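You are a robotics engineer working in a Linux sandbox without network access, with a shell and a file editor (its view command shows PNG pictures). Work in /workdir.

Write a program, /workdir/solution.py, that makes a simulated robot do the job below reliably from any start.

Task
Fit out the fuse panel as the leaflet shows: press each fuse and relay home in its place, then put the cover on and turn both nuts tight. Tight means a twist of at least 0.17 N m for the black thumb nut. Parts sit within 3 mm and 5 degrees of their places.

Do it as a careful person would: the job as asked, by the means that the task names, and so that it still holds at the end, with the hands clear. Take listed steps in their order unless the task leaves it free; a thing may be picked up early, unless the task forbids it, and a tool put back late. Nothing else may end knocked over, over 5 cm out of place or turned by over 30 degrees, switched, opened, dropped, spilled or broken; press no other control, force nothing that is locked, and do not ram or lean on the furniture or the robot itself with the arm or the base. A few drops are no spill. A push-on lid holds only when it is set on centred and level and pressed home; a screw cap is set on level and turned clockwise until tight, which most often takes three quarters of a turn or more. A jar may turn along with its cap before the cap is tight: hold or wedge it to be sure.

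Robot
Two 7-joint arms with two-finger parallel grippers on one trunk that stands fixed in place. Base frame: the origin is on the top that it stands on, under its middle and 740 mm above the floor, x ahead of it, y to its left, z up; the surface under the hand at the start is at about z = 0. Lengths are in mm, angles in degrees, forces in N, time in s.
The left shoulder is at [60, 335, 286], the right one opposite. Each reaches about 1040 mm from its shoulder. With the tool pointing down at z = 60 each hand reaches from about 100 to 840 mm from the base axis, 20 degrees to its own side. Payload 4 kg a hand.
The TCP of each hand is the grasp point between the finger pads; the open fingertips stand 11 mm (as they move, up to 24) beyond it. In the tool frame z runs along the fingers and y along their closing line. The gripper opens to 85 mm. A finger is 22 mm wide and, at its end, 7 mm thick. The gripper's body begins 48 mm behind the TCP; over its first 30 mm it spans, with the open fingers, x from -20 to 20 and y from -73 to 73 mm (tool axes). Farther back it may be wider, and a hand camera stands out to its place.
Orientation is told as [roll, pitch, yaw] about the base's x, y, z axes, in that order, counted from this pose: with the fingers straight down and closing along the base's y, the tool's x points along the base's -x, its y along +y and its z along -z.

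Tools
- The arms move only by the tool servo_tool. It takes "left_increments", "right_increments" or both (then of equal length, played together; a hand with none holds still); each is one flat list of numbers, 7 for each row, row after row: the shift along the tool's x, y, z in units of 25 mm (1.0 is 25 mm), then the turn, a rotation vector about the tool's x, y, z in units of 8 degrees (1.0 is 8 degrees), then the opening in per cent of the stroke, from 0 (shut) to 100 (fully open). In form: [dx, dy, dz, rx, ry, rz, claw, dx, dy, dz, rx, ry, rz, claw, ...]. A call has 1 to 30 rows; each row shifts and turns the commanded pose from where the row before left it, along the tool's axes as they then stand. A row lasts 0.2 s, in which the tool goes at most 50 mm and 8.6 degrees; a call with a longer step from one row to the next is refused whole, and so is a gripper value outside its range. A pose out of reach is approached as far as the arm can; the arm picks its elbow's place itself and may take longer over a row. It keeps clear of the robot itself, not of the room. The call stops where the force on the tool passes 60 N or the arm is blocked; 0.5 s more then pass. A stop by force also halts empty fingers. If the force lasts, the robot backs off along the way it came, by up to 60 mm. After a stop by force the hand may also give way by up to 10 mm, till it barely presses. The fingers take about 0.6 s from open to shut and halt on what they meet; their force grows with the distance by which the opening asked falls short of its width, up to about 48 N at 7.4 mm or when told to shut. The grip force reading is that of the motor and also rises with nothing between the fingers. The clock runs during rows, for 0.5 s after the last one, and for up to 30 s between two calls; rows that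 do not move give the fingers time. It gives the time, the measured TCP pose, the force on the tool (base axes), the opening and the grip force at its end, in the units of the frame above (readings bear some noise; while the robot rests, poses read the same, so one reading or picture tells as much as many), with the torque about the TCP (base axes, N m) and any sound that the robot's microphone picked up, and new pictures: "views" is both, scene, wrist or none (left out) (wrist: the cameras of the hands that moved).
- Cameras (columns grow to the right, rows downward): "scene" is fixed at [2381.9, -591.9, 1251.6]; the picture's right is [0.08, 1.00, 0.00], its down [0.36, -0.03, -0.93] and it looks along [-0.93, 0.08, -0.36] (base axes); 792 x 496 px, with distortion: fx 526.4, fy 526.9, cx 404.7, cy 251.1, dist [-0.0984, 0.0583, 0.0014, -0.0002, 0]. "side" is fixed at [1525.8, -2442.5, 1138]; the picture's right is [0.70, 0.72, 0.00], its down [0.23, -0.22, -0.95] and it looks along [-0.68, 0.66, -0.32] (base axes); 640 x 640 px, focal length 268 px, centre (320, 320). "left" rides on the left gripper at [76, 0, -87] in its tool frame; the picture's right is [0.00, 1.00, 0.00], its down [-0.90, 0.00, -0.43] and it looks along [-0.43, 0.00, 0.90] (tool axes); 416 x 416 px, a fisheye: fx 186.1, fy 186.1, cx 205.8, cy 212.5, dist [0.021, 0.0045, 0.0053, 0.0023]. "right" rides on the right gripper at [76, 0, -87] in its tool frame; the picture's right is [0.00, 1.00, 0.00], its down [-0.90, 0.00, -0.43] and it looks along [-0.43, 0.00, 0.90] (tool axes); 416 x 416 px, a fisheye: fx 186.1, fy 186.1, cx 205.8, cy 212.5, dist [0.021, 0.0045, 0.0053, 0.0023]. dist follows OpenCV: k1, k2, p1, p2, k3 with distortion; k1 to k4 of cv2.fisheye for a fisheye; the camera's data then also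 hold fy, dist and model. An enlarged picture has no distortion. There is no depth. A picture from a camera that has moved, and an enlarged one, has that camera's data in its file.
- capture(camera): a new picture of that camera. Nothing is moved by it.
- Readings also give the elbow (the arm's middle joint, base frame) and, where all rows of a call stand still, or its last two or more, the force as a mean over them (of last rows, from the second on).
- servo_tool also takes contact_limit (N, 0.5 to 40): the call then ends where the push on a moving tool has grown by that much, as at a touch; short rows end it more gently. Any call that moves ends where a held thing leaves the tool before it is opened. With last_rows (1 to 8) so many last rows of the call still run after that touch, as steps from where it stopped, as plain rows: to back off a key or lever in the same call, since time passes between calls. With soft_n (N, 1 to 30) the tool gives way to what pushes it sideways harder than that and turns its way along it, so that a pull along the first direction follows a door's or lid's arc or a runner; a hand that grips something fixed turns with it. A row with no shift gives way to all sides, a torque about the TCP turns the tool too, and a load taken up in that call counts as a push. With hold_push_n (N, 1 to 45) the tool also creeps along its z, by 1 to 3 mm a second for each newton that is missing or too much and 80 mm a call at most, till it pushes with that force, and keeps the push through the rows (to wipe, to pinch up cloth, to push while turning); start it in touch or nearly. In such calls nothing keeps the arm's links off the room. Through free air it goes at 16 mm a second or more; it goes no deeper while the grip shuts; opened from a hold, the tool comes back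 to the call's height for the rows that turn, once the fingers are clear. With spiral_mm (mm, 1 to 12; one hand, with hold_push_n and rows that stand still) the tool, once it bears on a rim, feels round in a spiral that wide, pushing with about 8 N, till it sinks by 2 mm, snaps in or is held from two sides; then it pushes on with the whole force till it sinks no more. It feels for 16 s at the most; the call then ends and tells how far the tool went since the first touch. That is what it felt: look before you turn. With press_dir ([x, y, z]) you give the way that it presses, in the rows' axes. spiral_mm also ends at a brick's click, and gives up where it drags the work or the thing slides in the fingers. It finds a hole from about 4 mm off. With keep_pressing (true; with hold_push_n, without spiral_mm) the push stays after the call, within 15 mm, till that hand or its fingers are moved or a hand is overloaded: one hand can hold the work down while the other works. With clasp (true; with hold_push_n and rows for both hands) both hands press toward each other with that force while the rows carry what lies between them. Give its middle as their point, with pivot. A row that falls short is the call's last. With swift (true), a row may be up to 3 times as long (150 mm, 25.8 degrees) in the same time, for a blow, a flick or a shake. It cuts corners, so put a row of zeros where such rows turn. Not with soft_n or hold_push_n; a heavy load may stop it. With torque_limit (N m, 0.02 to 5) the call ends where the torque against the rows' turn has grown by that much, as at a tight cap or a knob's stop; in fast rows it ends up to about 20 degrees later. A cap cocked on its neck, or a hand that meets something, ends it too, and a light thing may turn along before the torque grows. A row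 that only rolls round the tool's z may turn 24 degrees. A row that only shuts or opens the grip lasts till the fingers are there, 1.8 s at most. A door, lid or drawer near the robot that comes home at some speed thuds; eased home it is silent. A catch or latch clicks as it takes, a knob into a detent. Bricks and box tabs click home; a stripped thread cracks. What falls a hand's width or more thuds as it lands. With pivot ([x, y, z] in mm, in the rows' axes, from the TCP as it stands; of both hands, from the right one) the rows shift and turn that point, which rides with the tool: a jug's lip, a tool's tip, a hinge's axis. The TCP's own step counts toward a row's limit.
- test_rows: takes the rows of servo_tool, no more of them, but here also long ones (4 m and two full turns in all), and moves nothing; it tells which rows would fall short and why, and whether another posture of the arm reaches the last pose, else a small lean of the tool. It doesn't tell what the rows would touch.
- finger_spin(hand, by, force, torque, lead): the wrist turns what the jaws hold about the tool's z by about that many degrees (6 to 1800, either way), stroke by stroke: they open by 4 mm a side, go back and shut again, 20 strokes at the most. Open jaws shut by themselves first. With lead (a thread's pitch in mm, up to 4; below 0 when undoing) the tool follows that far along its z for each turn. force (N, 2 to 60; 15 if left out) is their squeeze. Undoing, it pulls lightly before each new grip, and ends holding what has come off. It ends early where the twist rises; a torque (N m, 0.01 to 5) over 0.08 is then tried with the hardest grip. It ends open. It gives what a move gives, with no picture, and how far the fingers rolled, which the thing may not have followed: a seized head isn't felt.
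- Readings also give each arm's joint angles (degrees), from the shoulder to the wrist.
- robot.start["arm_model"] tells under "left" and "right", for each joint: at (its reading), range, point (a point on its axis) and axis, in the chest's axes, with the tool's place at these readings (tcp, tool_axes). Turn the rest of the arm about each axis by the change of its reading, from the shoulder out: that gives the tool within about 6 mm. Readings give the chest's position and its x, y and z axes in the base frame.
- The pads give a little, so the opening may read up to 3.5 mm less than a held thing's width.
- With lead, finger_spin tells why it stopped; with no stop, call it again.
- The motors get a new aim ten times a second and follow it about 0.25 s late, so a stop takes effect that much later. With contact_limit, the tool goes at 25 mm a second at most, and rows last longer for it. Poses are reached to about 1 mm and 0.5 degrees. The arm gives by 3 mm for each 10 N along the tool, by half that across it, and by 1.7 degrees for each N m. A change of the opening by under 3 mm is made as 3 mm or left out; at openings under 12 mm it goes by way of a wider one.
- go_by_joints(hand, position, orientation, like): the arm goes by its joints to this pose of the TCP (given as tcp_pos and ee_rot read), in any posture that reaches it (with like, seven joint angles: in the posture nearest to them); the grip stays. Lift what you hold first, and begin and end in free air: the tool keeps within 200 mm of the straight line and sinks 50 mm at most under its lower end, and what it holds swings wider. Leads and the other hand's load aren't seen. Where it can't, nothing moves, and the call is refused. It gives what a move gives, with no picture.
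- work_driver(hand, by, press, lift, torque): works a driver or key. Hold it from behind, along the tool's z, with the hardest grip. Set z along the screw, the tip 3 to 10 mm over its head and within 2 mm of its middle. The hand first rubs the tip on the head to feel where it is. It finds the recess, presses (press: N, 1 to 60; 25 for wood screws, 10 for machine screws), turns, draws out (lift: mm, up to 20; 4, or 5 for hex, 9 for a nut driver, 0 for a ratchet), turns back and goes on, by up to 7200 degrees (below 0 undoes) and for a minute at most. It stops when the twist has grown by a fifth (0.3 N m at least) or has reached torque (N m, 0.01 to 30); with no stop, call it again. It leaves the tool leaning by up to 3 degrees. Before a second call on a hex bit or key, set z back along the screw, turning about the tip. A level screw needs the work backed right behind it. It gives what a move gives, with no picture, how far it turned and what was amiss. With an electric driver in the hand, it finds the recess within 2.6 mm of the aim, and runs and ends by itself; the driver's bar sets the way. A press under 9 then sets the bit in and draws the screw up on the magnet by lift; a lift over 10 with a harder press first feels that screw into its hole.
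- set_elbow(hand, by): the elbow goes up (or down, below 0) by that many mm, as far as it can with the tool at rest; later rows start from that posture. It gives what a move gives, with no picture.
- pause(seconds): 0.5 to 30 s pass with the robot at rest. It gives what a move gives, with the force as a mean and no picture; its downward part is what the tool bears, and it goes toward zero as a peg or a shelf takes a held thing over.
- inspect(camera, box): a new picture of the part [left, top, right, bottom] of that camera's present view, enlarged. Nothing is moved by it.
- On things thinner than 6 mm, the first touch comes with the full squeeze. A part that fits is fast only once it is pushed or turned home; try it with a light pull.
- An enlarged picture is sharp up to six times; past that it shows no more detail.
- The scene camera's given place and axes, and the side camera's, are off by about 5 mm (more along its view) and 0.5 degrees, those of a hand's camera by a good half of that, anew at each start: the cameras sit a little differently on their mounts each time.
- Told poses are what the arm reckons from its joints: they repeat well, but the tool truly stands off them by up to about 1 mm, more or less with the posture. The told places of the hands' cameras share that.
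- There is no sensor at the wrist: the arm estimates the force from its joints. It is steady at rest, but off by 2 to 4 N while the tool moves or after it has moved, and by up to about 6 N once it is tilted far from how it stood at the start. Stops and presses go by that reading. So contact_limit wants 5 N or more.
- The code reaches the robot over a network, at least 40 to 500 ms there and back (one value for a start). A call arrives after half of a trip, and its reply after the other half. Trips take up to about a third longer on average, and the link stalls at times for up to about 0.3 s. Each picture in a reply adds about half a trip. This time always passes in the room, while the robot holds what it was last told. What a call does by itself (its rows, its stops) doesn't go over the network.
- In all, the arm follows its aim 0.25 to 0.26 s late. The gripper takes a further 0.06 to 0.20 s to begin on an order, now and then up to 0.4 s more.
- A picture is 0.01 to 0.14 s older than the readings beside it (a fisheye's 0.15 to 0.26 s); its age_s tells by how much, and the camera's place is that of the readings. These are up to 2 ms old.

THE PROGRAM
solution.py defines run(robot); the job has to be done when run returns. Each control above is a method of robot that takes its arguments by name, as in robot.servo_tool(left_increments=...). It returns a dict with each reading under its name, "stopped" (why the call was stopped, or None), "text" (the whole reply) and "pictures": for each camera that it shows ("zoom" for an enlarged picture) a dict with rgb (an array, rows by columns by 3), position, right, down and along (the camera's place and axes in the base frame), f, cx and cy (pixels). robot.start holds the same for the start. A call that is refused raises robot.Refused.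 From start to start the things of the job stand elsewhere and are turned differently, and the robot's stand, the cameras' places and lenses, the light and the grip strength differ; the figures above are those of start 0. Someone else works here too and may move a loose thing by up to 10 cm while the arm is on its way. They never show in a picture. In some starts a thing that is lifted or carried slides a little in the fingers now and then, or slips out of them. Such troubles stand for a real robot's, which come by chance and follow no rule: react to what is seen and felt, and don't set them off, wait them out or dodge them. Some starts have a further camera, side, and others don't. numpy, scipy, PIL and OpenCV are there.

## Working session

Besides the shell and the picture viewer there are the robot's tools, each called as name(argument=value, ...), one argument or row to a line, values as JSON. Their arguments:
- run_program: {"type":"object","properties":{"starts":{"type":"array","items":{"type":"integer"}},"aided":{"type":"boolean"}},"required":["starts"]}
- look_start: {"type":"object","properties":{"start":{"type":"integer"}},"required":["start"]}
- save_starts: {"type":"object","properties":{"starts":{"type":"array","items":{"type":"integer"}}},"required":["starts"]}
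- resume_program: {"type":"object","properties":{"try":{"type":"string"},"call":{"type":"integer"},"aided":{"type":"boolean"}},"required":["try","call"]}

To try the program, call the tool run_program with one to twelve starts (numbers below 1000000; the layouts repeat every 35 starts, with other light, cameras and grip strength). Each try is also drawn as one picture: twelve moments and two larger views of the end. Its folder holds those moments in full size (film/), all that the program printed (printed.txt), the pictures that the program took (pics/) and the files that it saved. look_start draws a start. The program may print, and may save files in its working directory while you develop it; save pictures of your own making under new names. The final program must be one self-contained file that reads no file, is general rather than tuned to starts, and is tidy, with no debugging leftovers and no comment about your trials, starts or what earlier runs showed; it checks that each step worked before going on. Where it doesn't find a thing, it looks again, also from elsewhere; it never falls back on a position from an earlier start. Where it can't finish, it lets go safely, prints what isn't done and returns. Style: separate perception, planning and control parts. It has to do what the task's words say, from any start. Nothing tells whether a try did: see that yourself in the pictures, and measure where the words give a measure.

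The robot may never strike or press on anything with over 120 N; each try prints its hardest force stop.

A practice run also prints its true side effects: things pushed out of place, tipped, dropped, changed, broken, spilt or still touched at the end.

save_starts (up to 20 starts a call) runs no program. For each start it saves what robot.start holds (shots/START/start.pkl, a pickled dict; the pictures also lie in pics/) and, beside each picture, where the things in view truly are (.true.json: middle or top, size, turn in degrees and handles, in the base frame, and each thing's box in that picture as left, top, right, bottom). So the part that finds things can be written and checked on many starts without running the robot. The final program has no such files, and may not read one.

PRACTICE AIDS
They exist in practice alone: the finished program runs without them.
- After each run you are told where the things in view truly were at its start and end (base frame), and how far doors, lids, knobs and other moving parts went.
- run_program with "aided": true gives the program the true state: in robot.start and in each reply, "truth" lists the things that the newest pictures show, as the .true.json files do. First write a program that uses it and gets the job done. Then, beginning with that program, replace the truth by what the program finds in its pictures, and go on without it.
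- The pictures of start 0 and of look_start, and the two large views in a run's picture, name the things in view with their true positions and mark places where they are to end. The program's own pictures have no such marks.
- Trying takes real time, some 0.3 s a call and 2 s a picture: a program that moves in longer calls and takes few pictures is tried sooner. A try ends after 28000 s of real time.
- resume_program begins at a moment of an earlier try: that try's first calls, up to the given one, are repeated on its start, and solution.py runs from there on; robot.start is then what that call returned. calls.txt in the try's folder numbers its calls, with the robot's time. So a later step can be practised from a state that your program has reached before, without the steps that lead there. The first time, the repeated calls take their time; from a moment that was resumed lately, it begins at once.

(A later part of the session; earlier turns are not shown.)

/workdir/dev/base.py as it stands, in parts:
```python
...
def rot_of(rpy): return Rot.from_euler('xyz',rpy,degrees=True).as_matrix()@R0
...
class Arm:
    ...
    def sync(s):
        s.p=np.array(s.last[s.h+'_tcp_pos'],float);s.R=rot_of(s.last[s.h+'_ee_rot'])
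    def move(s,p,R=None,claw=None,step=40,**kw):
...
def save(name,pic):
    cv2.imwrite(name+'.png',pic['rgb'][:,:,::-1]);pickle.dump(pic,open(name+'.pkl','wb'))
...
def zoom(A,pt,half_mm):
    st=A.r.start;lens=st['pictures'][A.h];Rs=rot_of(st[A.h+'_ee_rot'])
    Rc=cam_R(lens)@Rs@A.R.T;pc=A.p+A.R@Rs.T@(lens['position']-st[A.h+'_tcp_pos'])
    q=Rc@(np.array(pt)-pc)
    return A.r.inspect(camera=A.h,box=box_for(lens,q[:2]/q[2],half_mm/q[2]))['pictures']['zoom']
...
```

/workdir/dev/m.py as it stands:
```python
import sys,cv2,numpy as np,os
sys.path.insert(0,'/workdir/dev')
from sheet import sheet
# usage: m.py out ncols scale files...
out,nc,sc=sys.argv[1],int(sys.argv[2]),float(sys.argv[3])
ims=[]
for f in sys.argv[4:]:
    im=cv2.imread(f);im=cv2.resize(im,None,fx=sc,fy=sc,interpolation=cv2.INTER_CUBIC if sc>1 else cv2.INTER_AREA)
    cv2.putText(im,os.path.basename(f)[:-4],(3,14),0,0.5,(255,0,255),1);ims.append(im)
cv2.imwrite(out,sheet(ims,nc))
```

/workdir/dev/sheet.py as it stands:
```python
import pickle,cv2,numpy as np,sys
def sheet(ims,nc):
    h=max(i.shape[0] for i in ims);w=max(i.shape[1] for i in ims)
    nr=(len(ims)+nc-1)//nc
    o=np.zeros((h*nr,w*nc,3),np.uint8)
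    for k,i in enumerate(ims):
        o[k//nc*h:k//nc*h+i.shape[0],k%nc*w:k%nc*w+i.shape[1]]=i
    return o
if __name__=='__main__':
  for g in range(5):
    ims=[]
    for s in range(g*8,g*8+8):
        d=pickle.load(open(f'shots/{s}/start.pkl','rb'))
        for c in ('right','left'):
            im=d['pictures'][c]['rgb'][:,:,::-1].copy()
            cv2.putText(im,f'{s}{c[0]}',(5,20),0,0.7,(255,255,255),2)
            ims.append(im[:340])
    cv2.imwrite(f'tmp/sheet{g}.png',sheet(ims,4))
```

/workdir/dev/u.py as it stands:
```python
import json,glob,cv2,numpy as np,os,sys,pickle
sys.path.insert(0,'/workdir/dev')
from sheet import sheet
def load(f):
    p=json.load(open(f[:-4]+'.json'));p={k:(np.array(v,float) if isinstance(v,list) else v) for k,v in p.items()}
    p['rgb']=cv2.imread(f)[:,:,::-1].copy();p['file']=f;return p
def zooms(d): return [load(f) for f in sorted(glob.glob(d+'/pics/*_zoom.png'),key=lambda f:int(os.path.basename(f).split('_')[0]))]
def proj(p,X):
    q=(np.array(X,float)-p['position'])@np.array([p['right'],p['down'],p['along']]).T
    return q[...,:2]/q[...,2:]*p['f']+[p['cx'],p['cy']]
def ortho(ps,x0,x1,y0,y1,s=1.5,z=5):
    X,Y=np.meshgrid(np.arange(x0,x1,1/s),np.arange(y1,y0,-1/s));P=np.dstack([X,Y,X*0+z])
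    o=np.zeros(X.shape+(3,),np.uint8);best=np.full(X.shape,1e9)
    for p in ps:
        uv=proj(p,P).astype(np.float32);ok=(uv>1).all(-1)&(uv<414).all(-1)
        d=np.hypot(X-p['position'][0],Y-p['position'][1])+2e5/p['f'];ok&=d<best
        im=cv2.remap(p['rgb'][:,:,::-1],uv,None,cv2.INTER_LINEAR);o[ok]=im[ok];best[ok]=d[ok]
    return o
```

```bash
cd /workdir && cat >> dev/u.py <<'E'
def survey_dir(s): return sorted(glob.glob(f'/workdir/runs/00[5-8]_start{s}'))[-1]
def truth(s):
    T={}
    for f in glob.glob(f'/workdir/shots/{s%35}/pics/*.true.json'):
        for t in json.load(open(f))['things']: T[(t['name'],tuple(t['centre']))]=t
    return list(T.values())
E
python3 - <<'E'
import sys;sys.path.insert(0,'dev')
from u import *
ims=[];lf=[]
for s in range(35):
    z=zooms(survey_dir(s))
    o=ortho(z[:14]+z[15:],110,790,-230,130,0.95,z=12);cv2.putText(o,str(s),(3,20),0,.8,(255,0,255),2);ims.append(o)
    lf.append(cv2.resize(np.rot90(z[14]['rgb'][:,:,::-1]).copy(),None,fx=.68,fy=.68,interpolation=cv2.INTER_AREA))
cv2.imwrite('tmp/a.png',sheet(ims[:18],3));cv2.imwrite('tmp/b.png',sheet(ims[18:],3));cv2.imwrite('tmp/c.png',sheet(lf,7))
E
```

```text
(no output)
```

View /workdir/tmp/a.png

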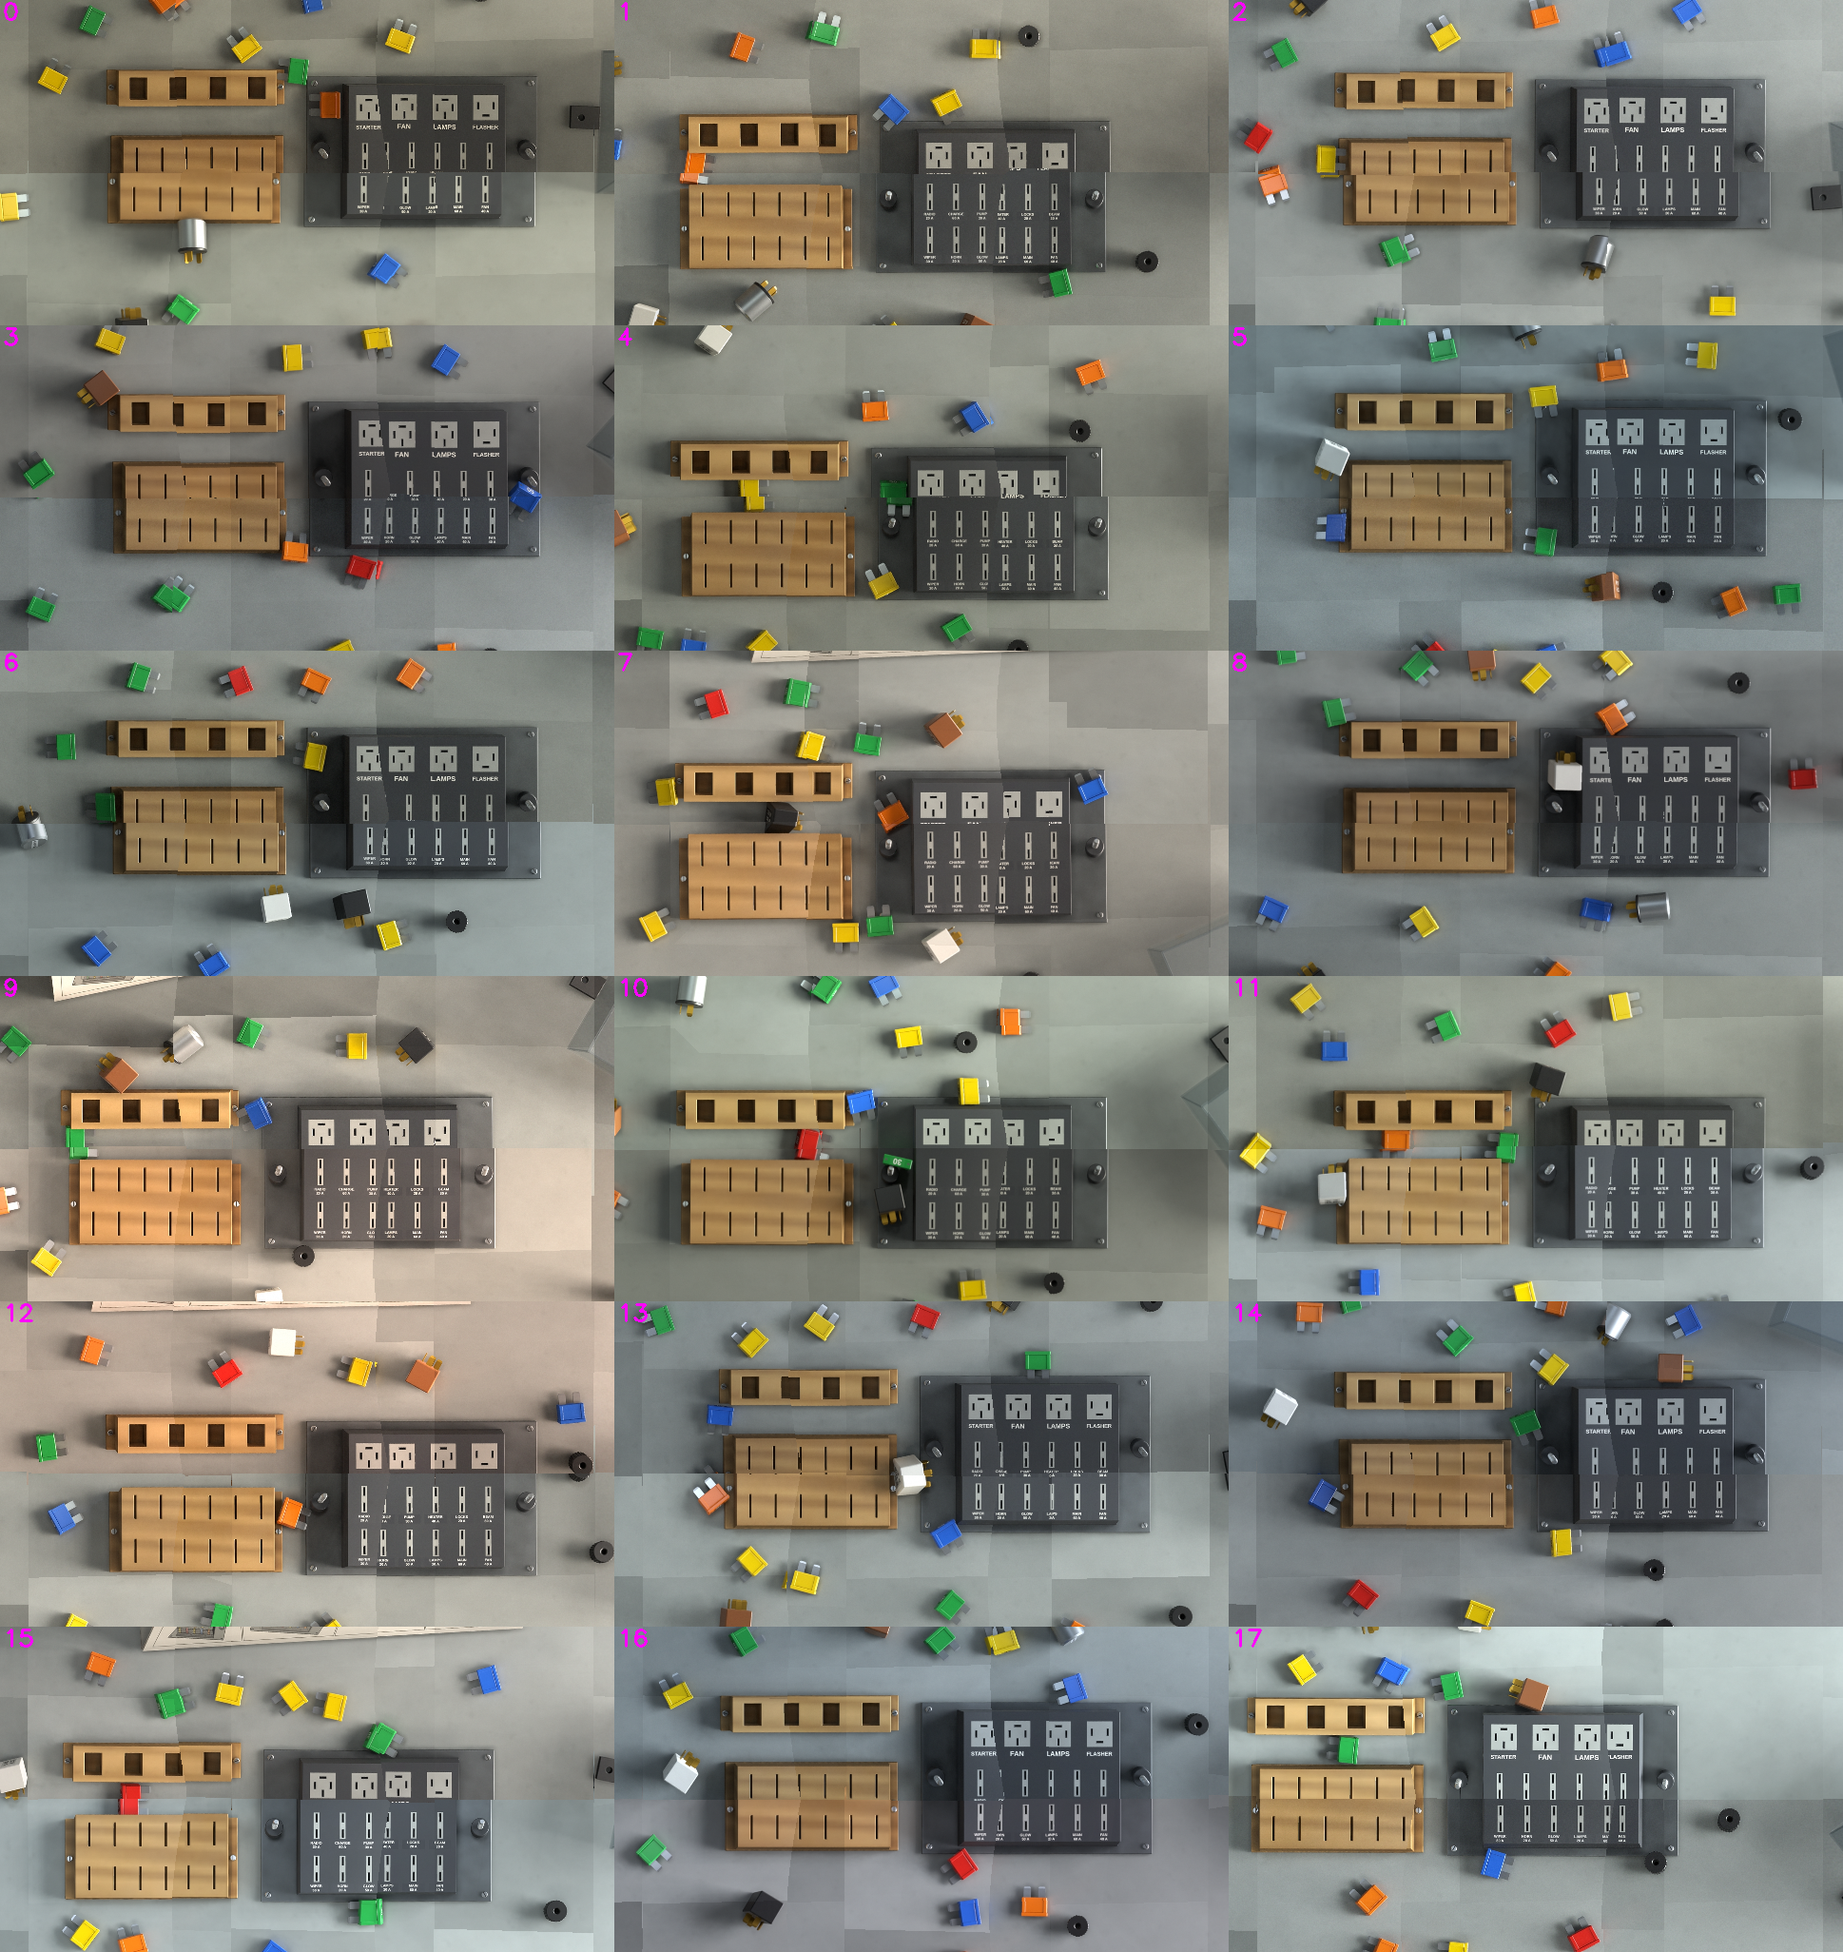

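View /workdir/tmp/b.png

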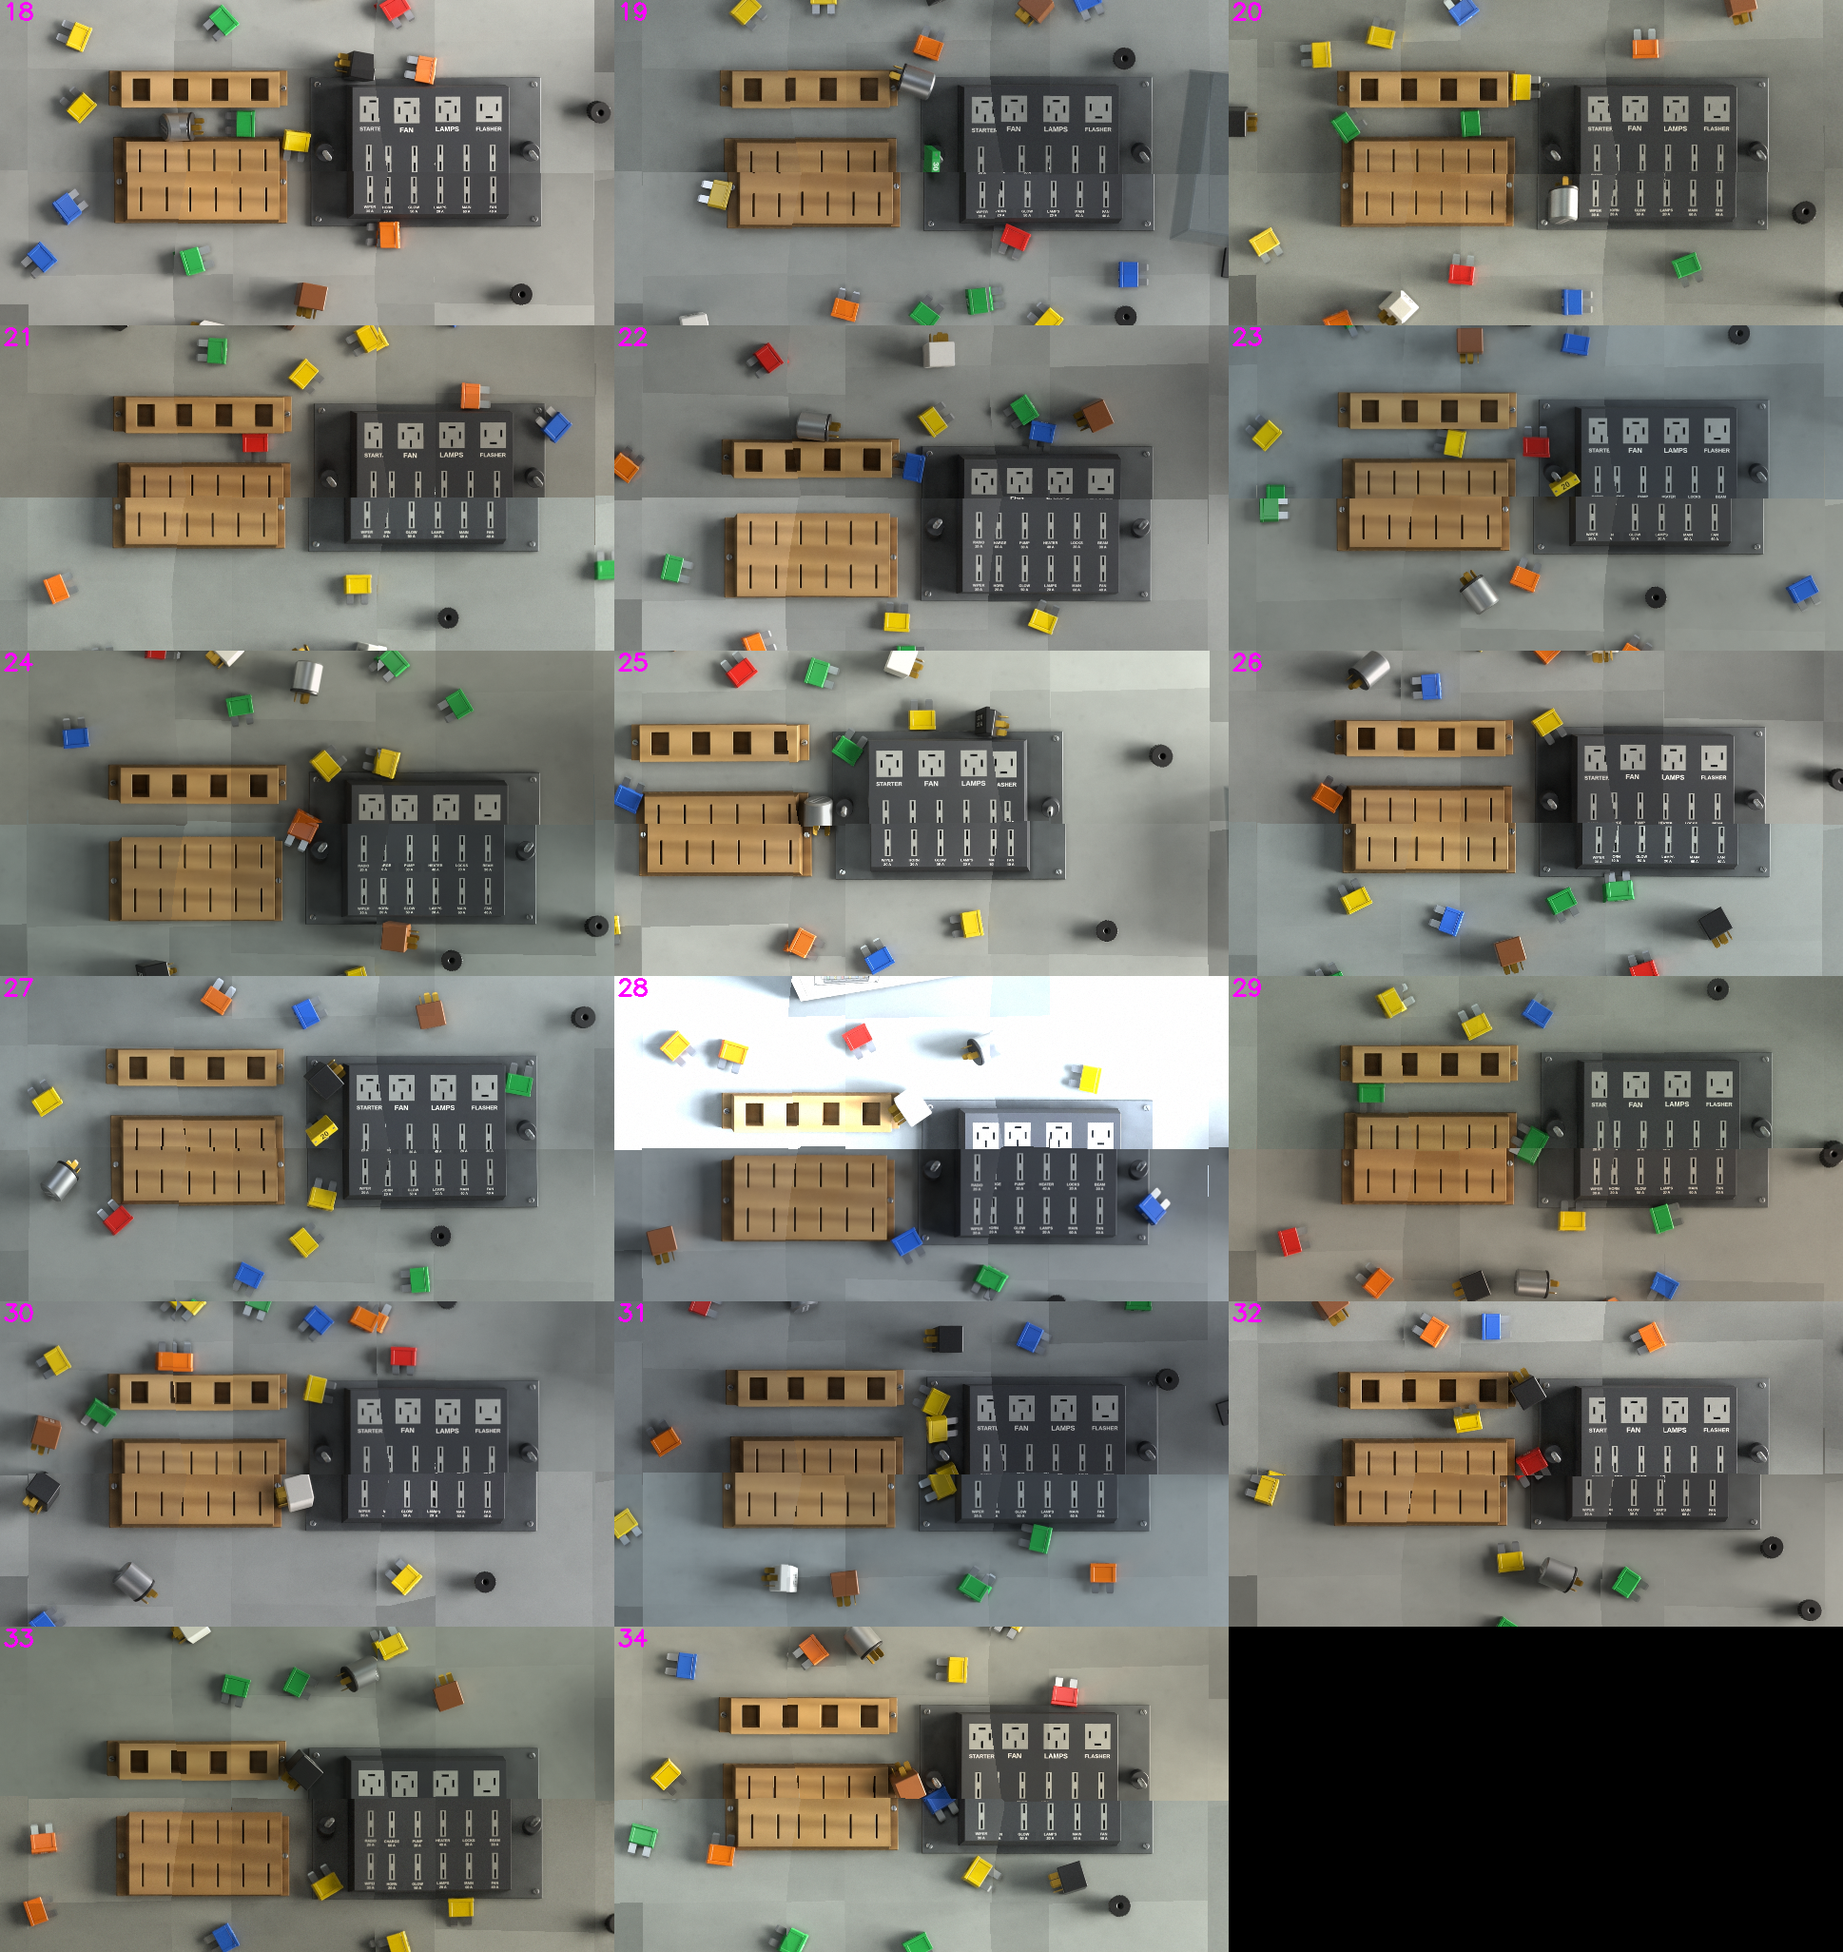

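View /workdir/tmp/c.png

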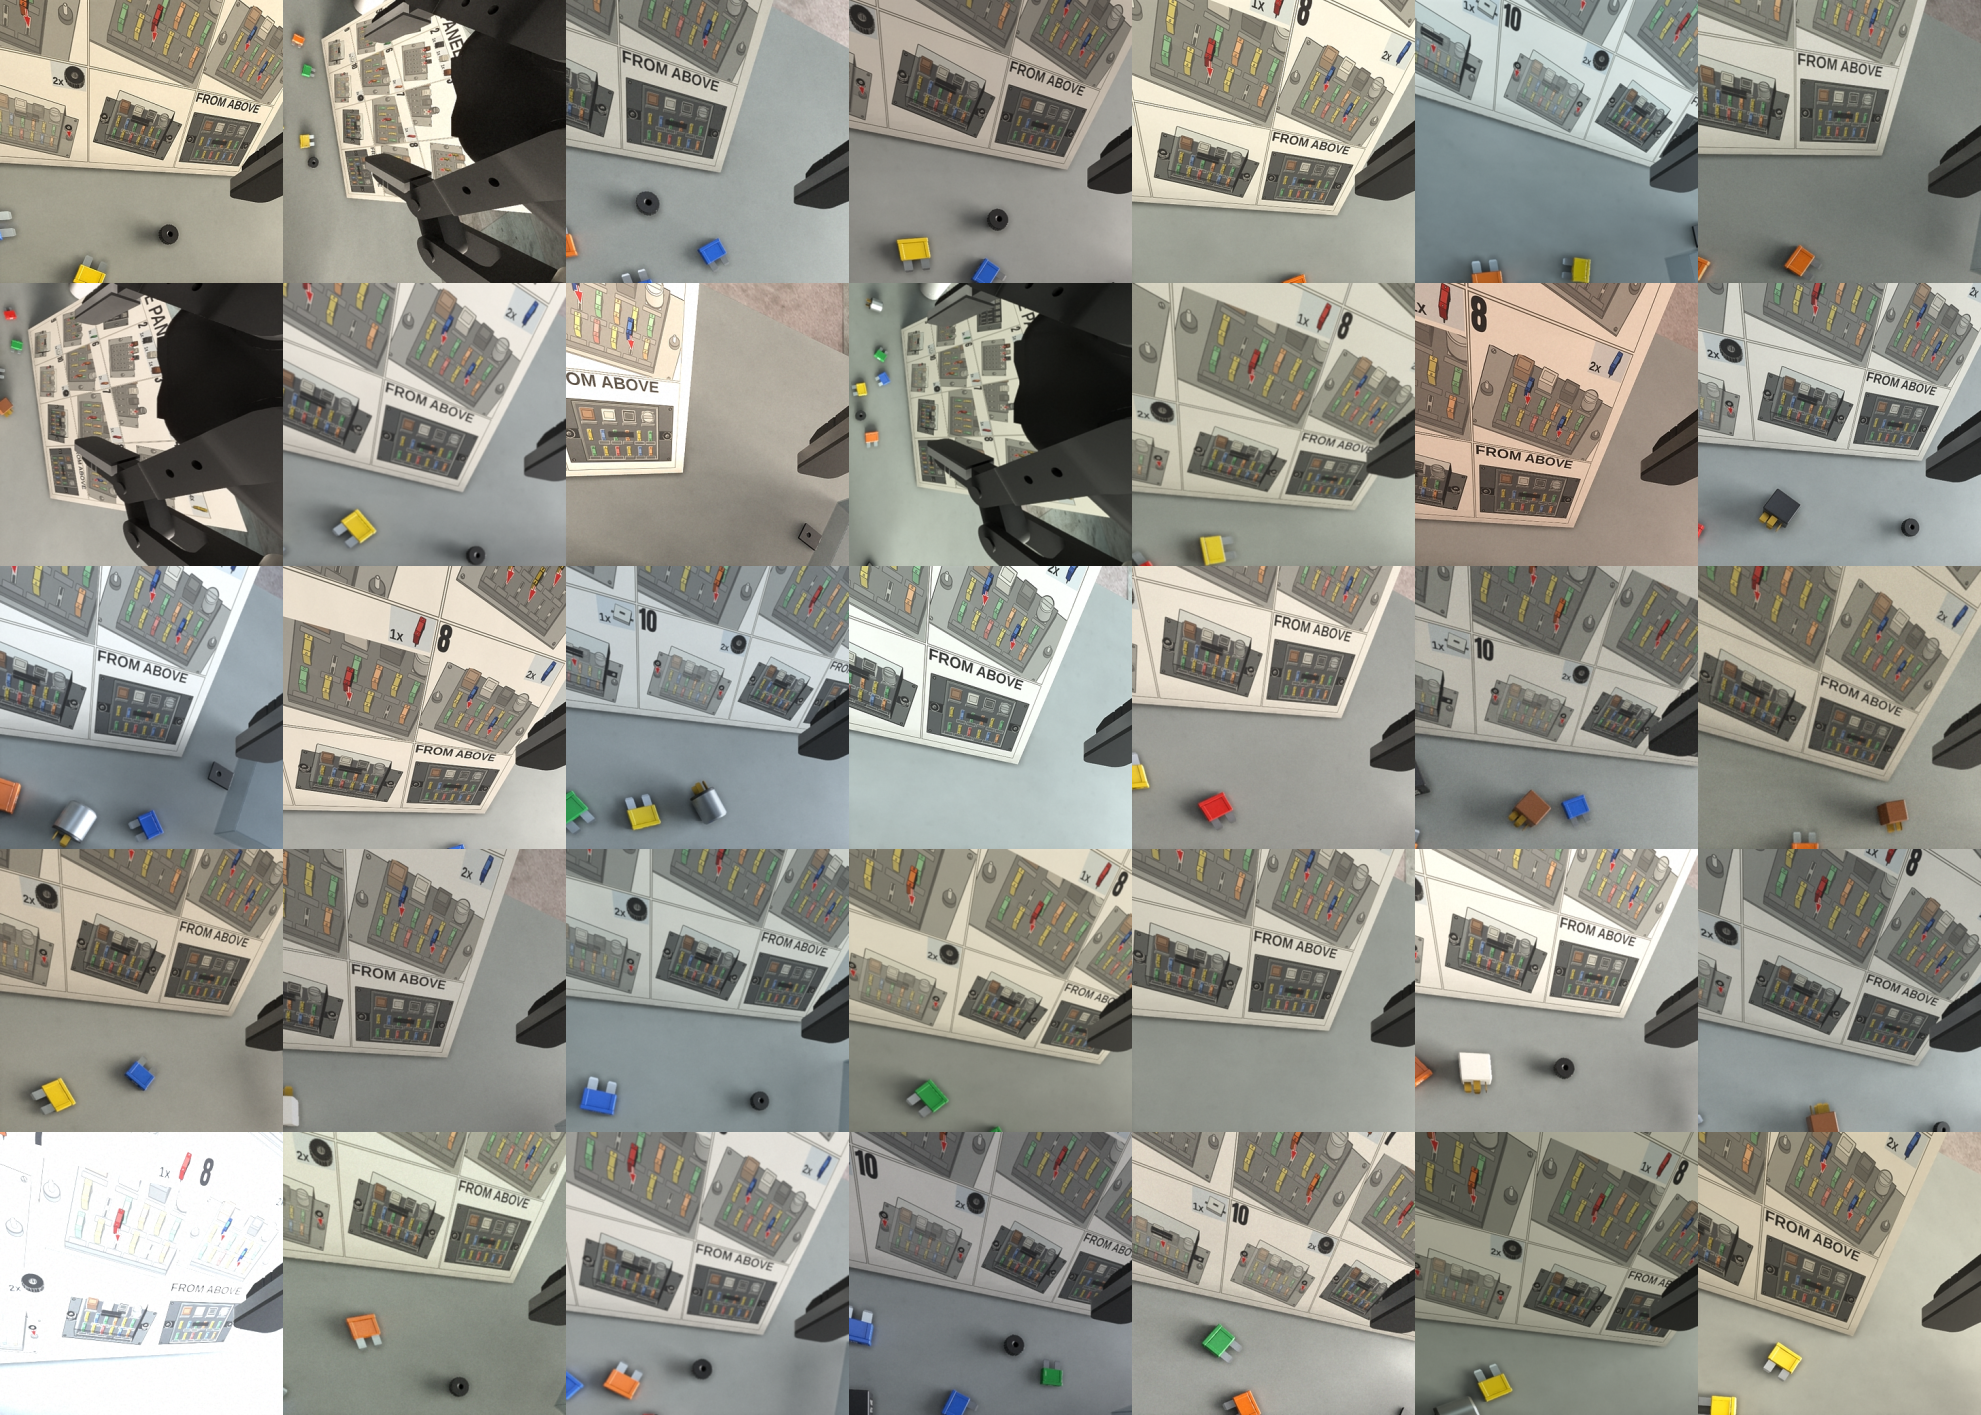

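```bash
cd /workdir; cat dev/base.py > solution.py; cat >> solution.py <<'E'
def run(robot):
    L=Arm(robot,'left');A=Arm(robot,'right')
    pickle.dump(dict(robot.start),open('start.pkl','wb'))
    def shot(name,B,pt,h):
        p=zoom(B,pt,h);p['tcp']=B.p;p['R']=B.R;p['Ltcp']=L.p;p['LR']=L.R;p['Lw']=L.last['left_grip_width'];save(name,p)
    L.move([350,250,380])
    C=np.array([581,-42,20.]);k=0
    for yaw,pit,h in ((0,0,130),(0,0,200),(-90,0,130),(-90,15,150),(-180,0,130),(-180,15,200),(-270,0,130)):
        R=rot_of([0,pit,yaw])
        while np.degrees(np.linalg.norm(Rot.from_matrix(A.R.T@R).as_rotvec()))>170: break
        c=C+[0,0,h]
        A.move(c-R[:,0]*30,R);A.last=robot.pause(seconds=.5);A.sync()
        for dx in (-45,45):
            shot('p%02d'%k,A,C+[dx,0,0],75);k+=1
        if pit==0 and h==130:
            for dx in (-115,115): shot('s%02d'%k,A,C+[dx,0,0],40);k+=1
    for yaw in (-180,-90):
        A.move([500,-150,200],rot_of([0,0,yaw]))
    for i,(p,yaw) in enumerate((([400,-200,100],-90),([400,-60,200],0),([250,-40,100],0))):
        A.move(p,rot_of([0,0,yaw]));shot('r%d'%i,A,[330,-40,15],110);shot('rr%d'%i,A,[440,-60,15],70)
    for n,pt in (('red',[580,-250,4]),('brown',[495,-261,14]),('flash',[330,-140,15]),('black',[258,-229,14]),('nut',[797,-200,5])):
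        for j,d in enumerate(((76,0),(10,-50))):
            if n=='nut': d=(d[0]-80,d[1])
            A.move([pt[0]+d[0],pt[1]+d[1],80],rot_of([0,0,0]));shot(f'o_{n}{j}',A,pt,60 if n=='nut' else 32)
    for i,p in enumerate(([760,-100,150],[780,-250,110])):
        A.move([p[0],p[1],150]);A.move(p,rot_of([0,-20,0]));shot('c%d'%i,A,[872,-7,34],130);shot('cc%d'%i,A,[872,-7,58],50);shot('ccc%d'%i,A,[760,-3,4],40)
    # gripper views
    A.move([420,-260,250],rot_of([0,0,0]));A.move([420,-200,230],rot_of([0,0,-90]));A.move([420,-140,200],rot_of([0,85,-90]))
    for yaw in (90,0):
        L.move([420,60,260],rot_of([0,0,yaw]))
        for c in ((100,60,40,30,20,0) if yaw else (40,)):
            L.move(L.p,claw=c);L.last=robot.pause(seconds=1);L.sync()
            shot(f'g{yaw}_{c:03d}',A,[420,60,310],90)
    shot('g0_far',A,[400,60,370],130)
E
```

```text
(no output)
```

run_program(
  starts=[0],
  aided=true,
)

```text
start 0: the program ran to its end; ended at 106 s after 105 calls; force stops 0; side effects: none; picture: runs/009_start0/film.png
truly, at the start (base frame, mm): panel cover middle [872.0, -7.0, 34.0], turned -2.0 degrees; yellow blade fuse middle [171.0, 46.0, 4.0], turned 63.0 degrees; yellow blade fuse middle [131.0, -98.0, 4.0], turned 5.0 degrees; yellow blade fuse middle [379.0, 81.0, 4.0], turned -53.0 degrees; yellow blade fuse middle [552.0, 90.0, 4.0], turned -111.0 degrees; green blade fuse middle [313.0, -218.0, 4.0], turned -127.0 degrees; green blade fuse middle [435.0, 51.0, 4.0], turned -5.0 degrees; green blade fuse middle [218.0, 105.0, 4.0], turned -25.0 degrees; orange blade fuse middle [470.0, 12.0, 8.0], turned -180.0 degrees; orange blade fuse middle [300.0, 128.0, 4.0], turned -53.0 degrees; red blade fuse middle [580.0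, -250.0, 4.0], turned 2.0 degrees; blue blade fuse middle [545.0, -171.0, 4.0], turned -37.0 degrees; blue blade fuse middle [463.0, 134.0, 4.0], turned 12.0 degrees; brown relay middle [495.0, -261.0, 14.0], turned -140.0 degrees; white relay middle [231.0, 177.0, 14.0], turned -53.0 degrees; black relay middle [258.0, -229.0, 14.0], turned 95.0 degrees
truly, at the end (base frame, mm): panel cover middle [872.0, -7.0, 34.0], turned -2.0 degrees; yellow blade fuse middle [171.0, 46.0, 4.0], turned 63.0 degrees; yellow blade fuse middle [131.0, -98.0, 4.0], turned 5.0 degrees; yellow blade fuse middle [379.0, 81.0, 4.0], turned -53.0 degrees; yellow blade fuse middle [552.0, 90.0, 4.0], turned -111.0 degrees; green blade fuse middle [313.0, -218.0, 4.0], turned -127.0 degrees; green blade fuse middle [435.0, 51.0, 4.0], turned -5.0 degrees; green blade fuse middle [218.0, 105.0, 4.0], turned -25.0 degrees; orange blade fuse middle [470.0, 12.0, 8.0], turned -180.0 degrees; orange blade fuse middle [300.0, 128.0, 4.0], turned -53.0 degrees; red blade fuse middle [580.0, -250.0, 4.0], turned 2.0 degrees; blue blade fuse middle [545.0, -171.0, 4.0], turned -37.0 degrees; blue blade fuse middle [463.0, 134.0, 4.0], turned 12.0 degrees; brown relay middle [495.0, -261.0, 14.0], turned -140.0 degrees; white relay middle [231.0, 177.0, 14.0], turned -53.0 degrees; black relay middle [258.0, -229.0, 14.0], turned 95.0 degrees
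```

```bash
cd /workdir && d=$(ls -d runs/*|tail -1); echo $d; grep -A3 STOP $d/log.txt | head; python3 dev/m.py tmp/a.png 4 1 $d/g*.png $d/o_{red,brown,flash,nut}*.png
```

```text
runs/009_start0
```

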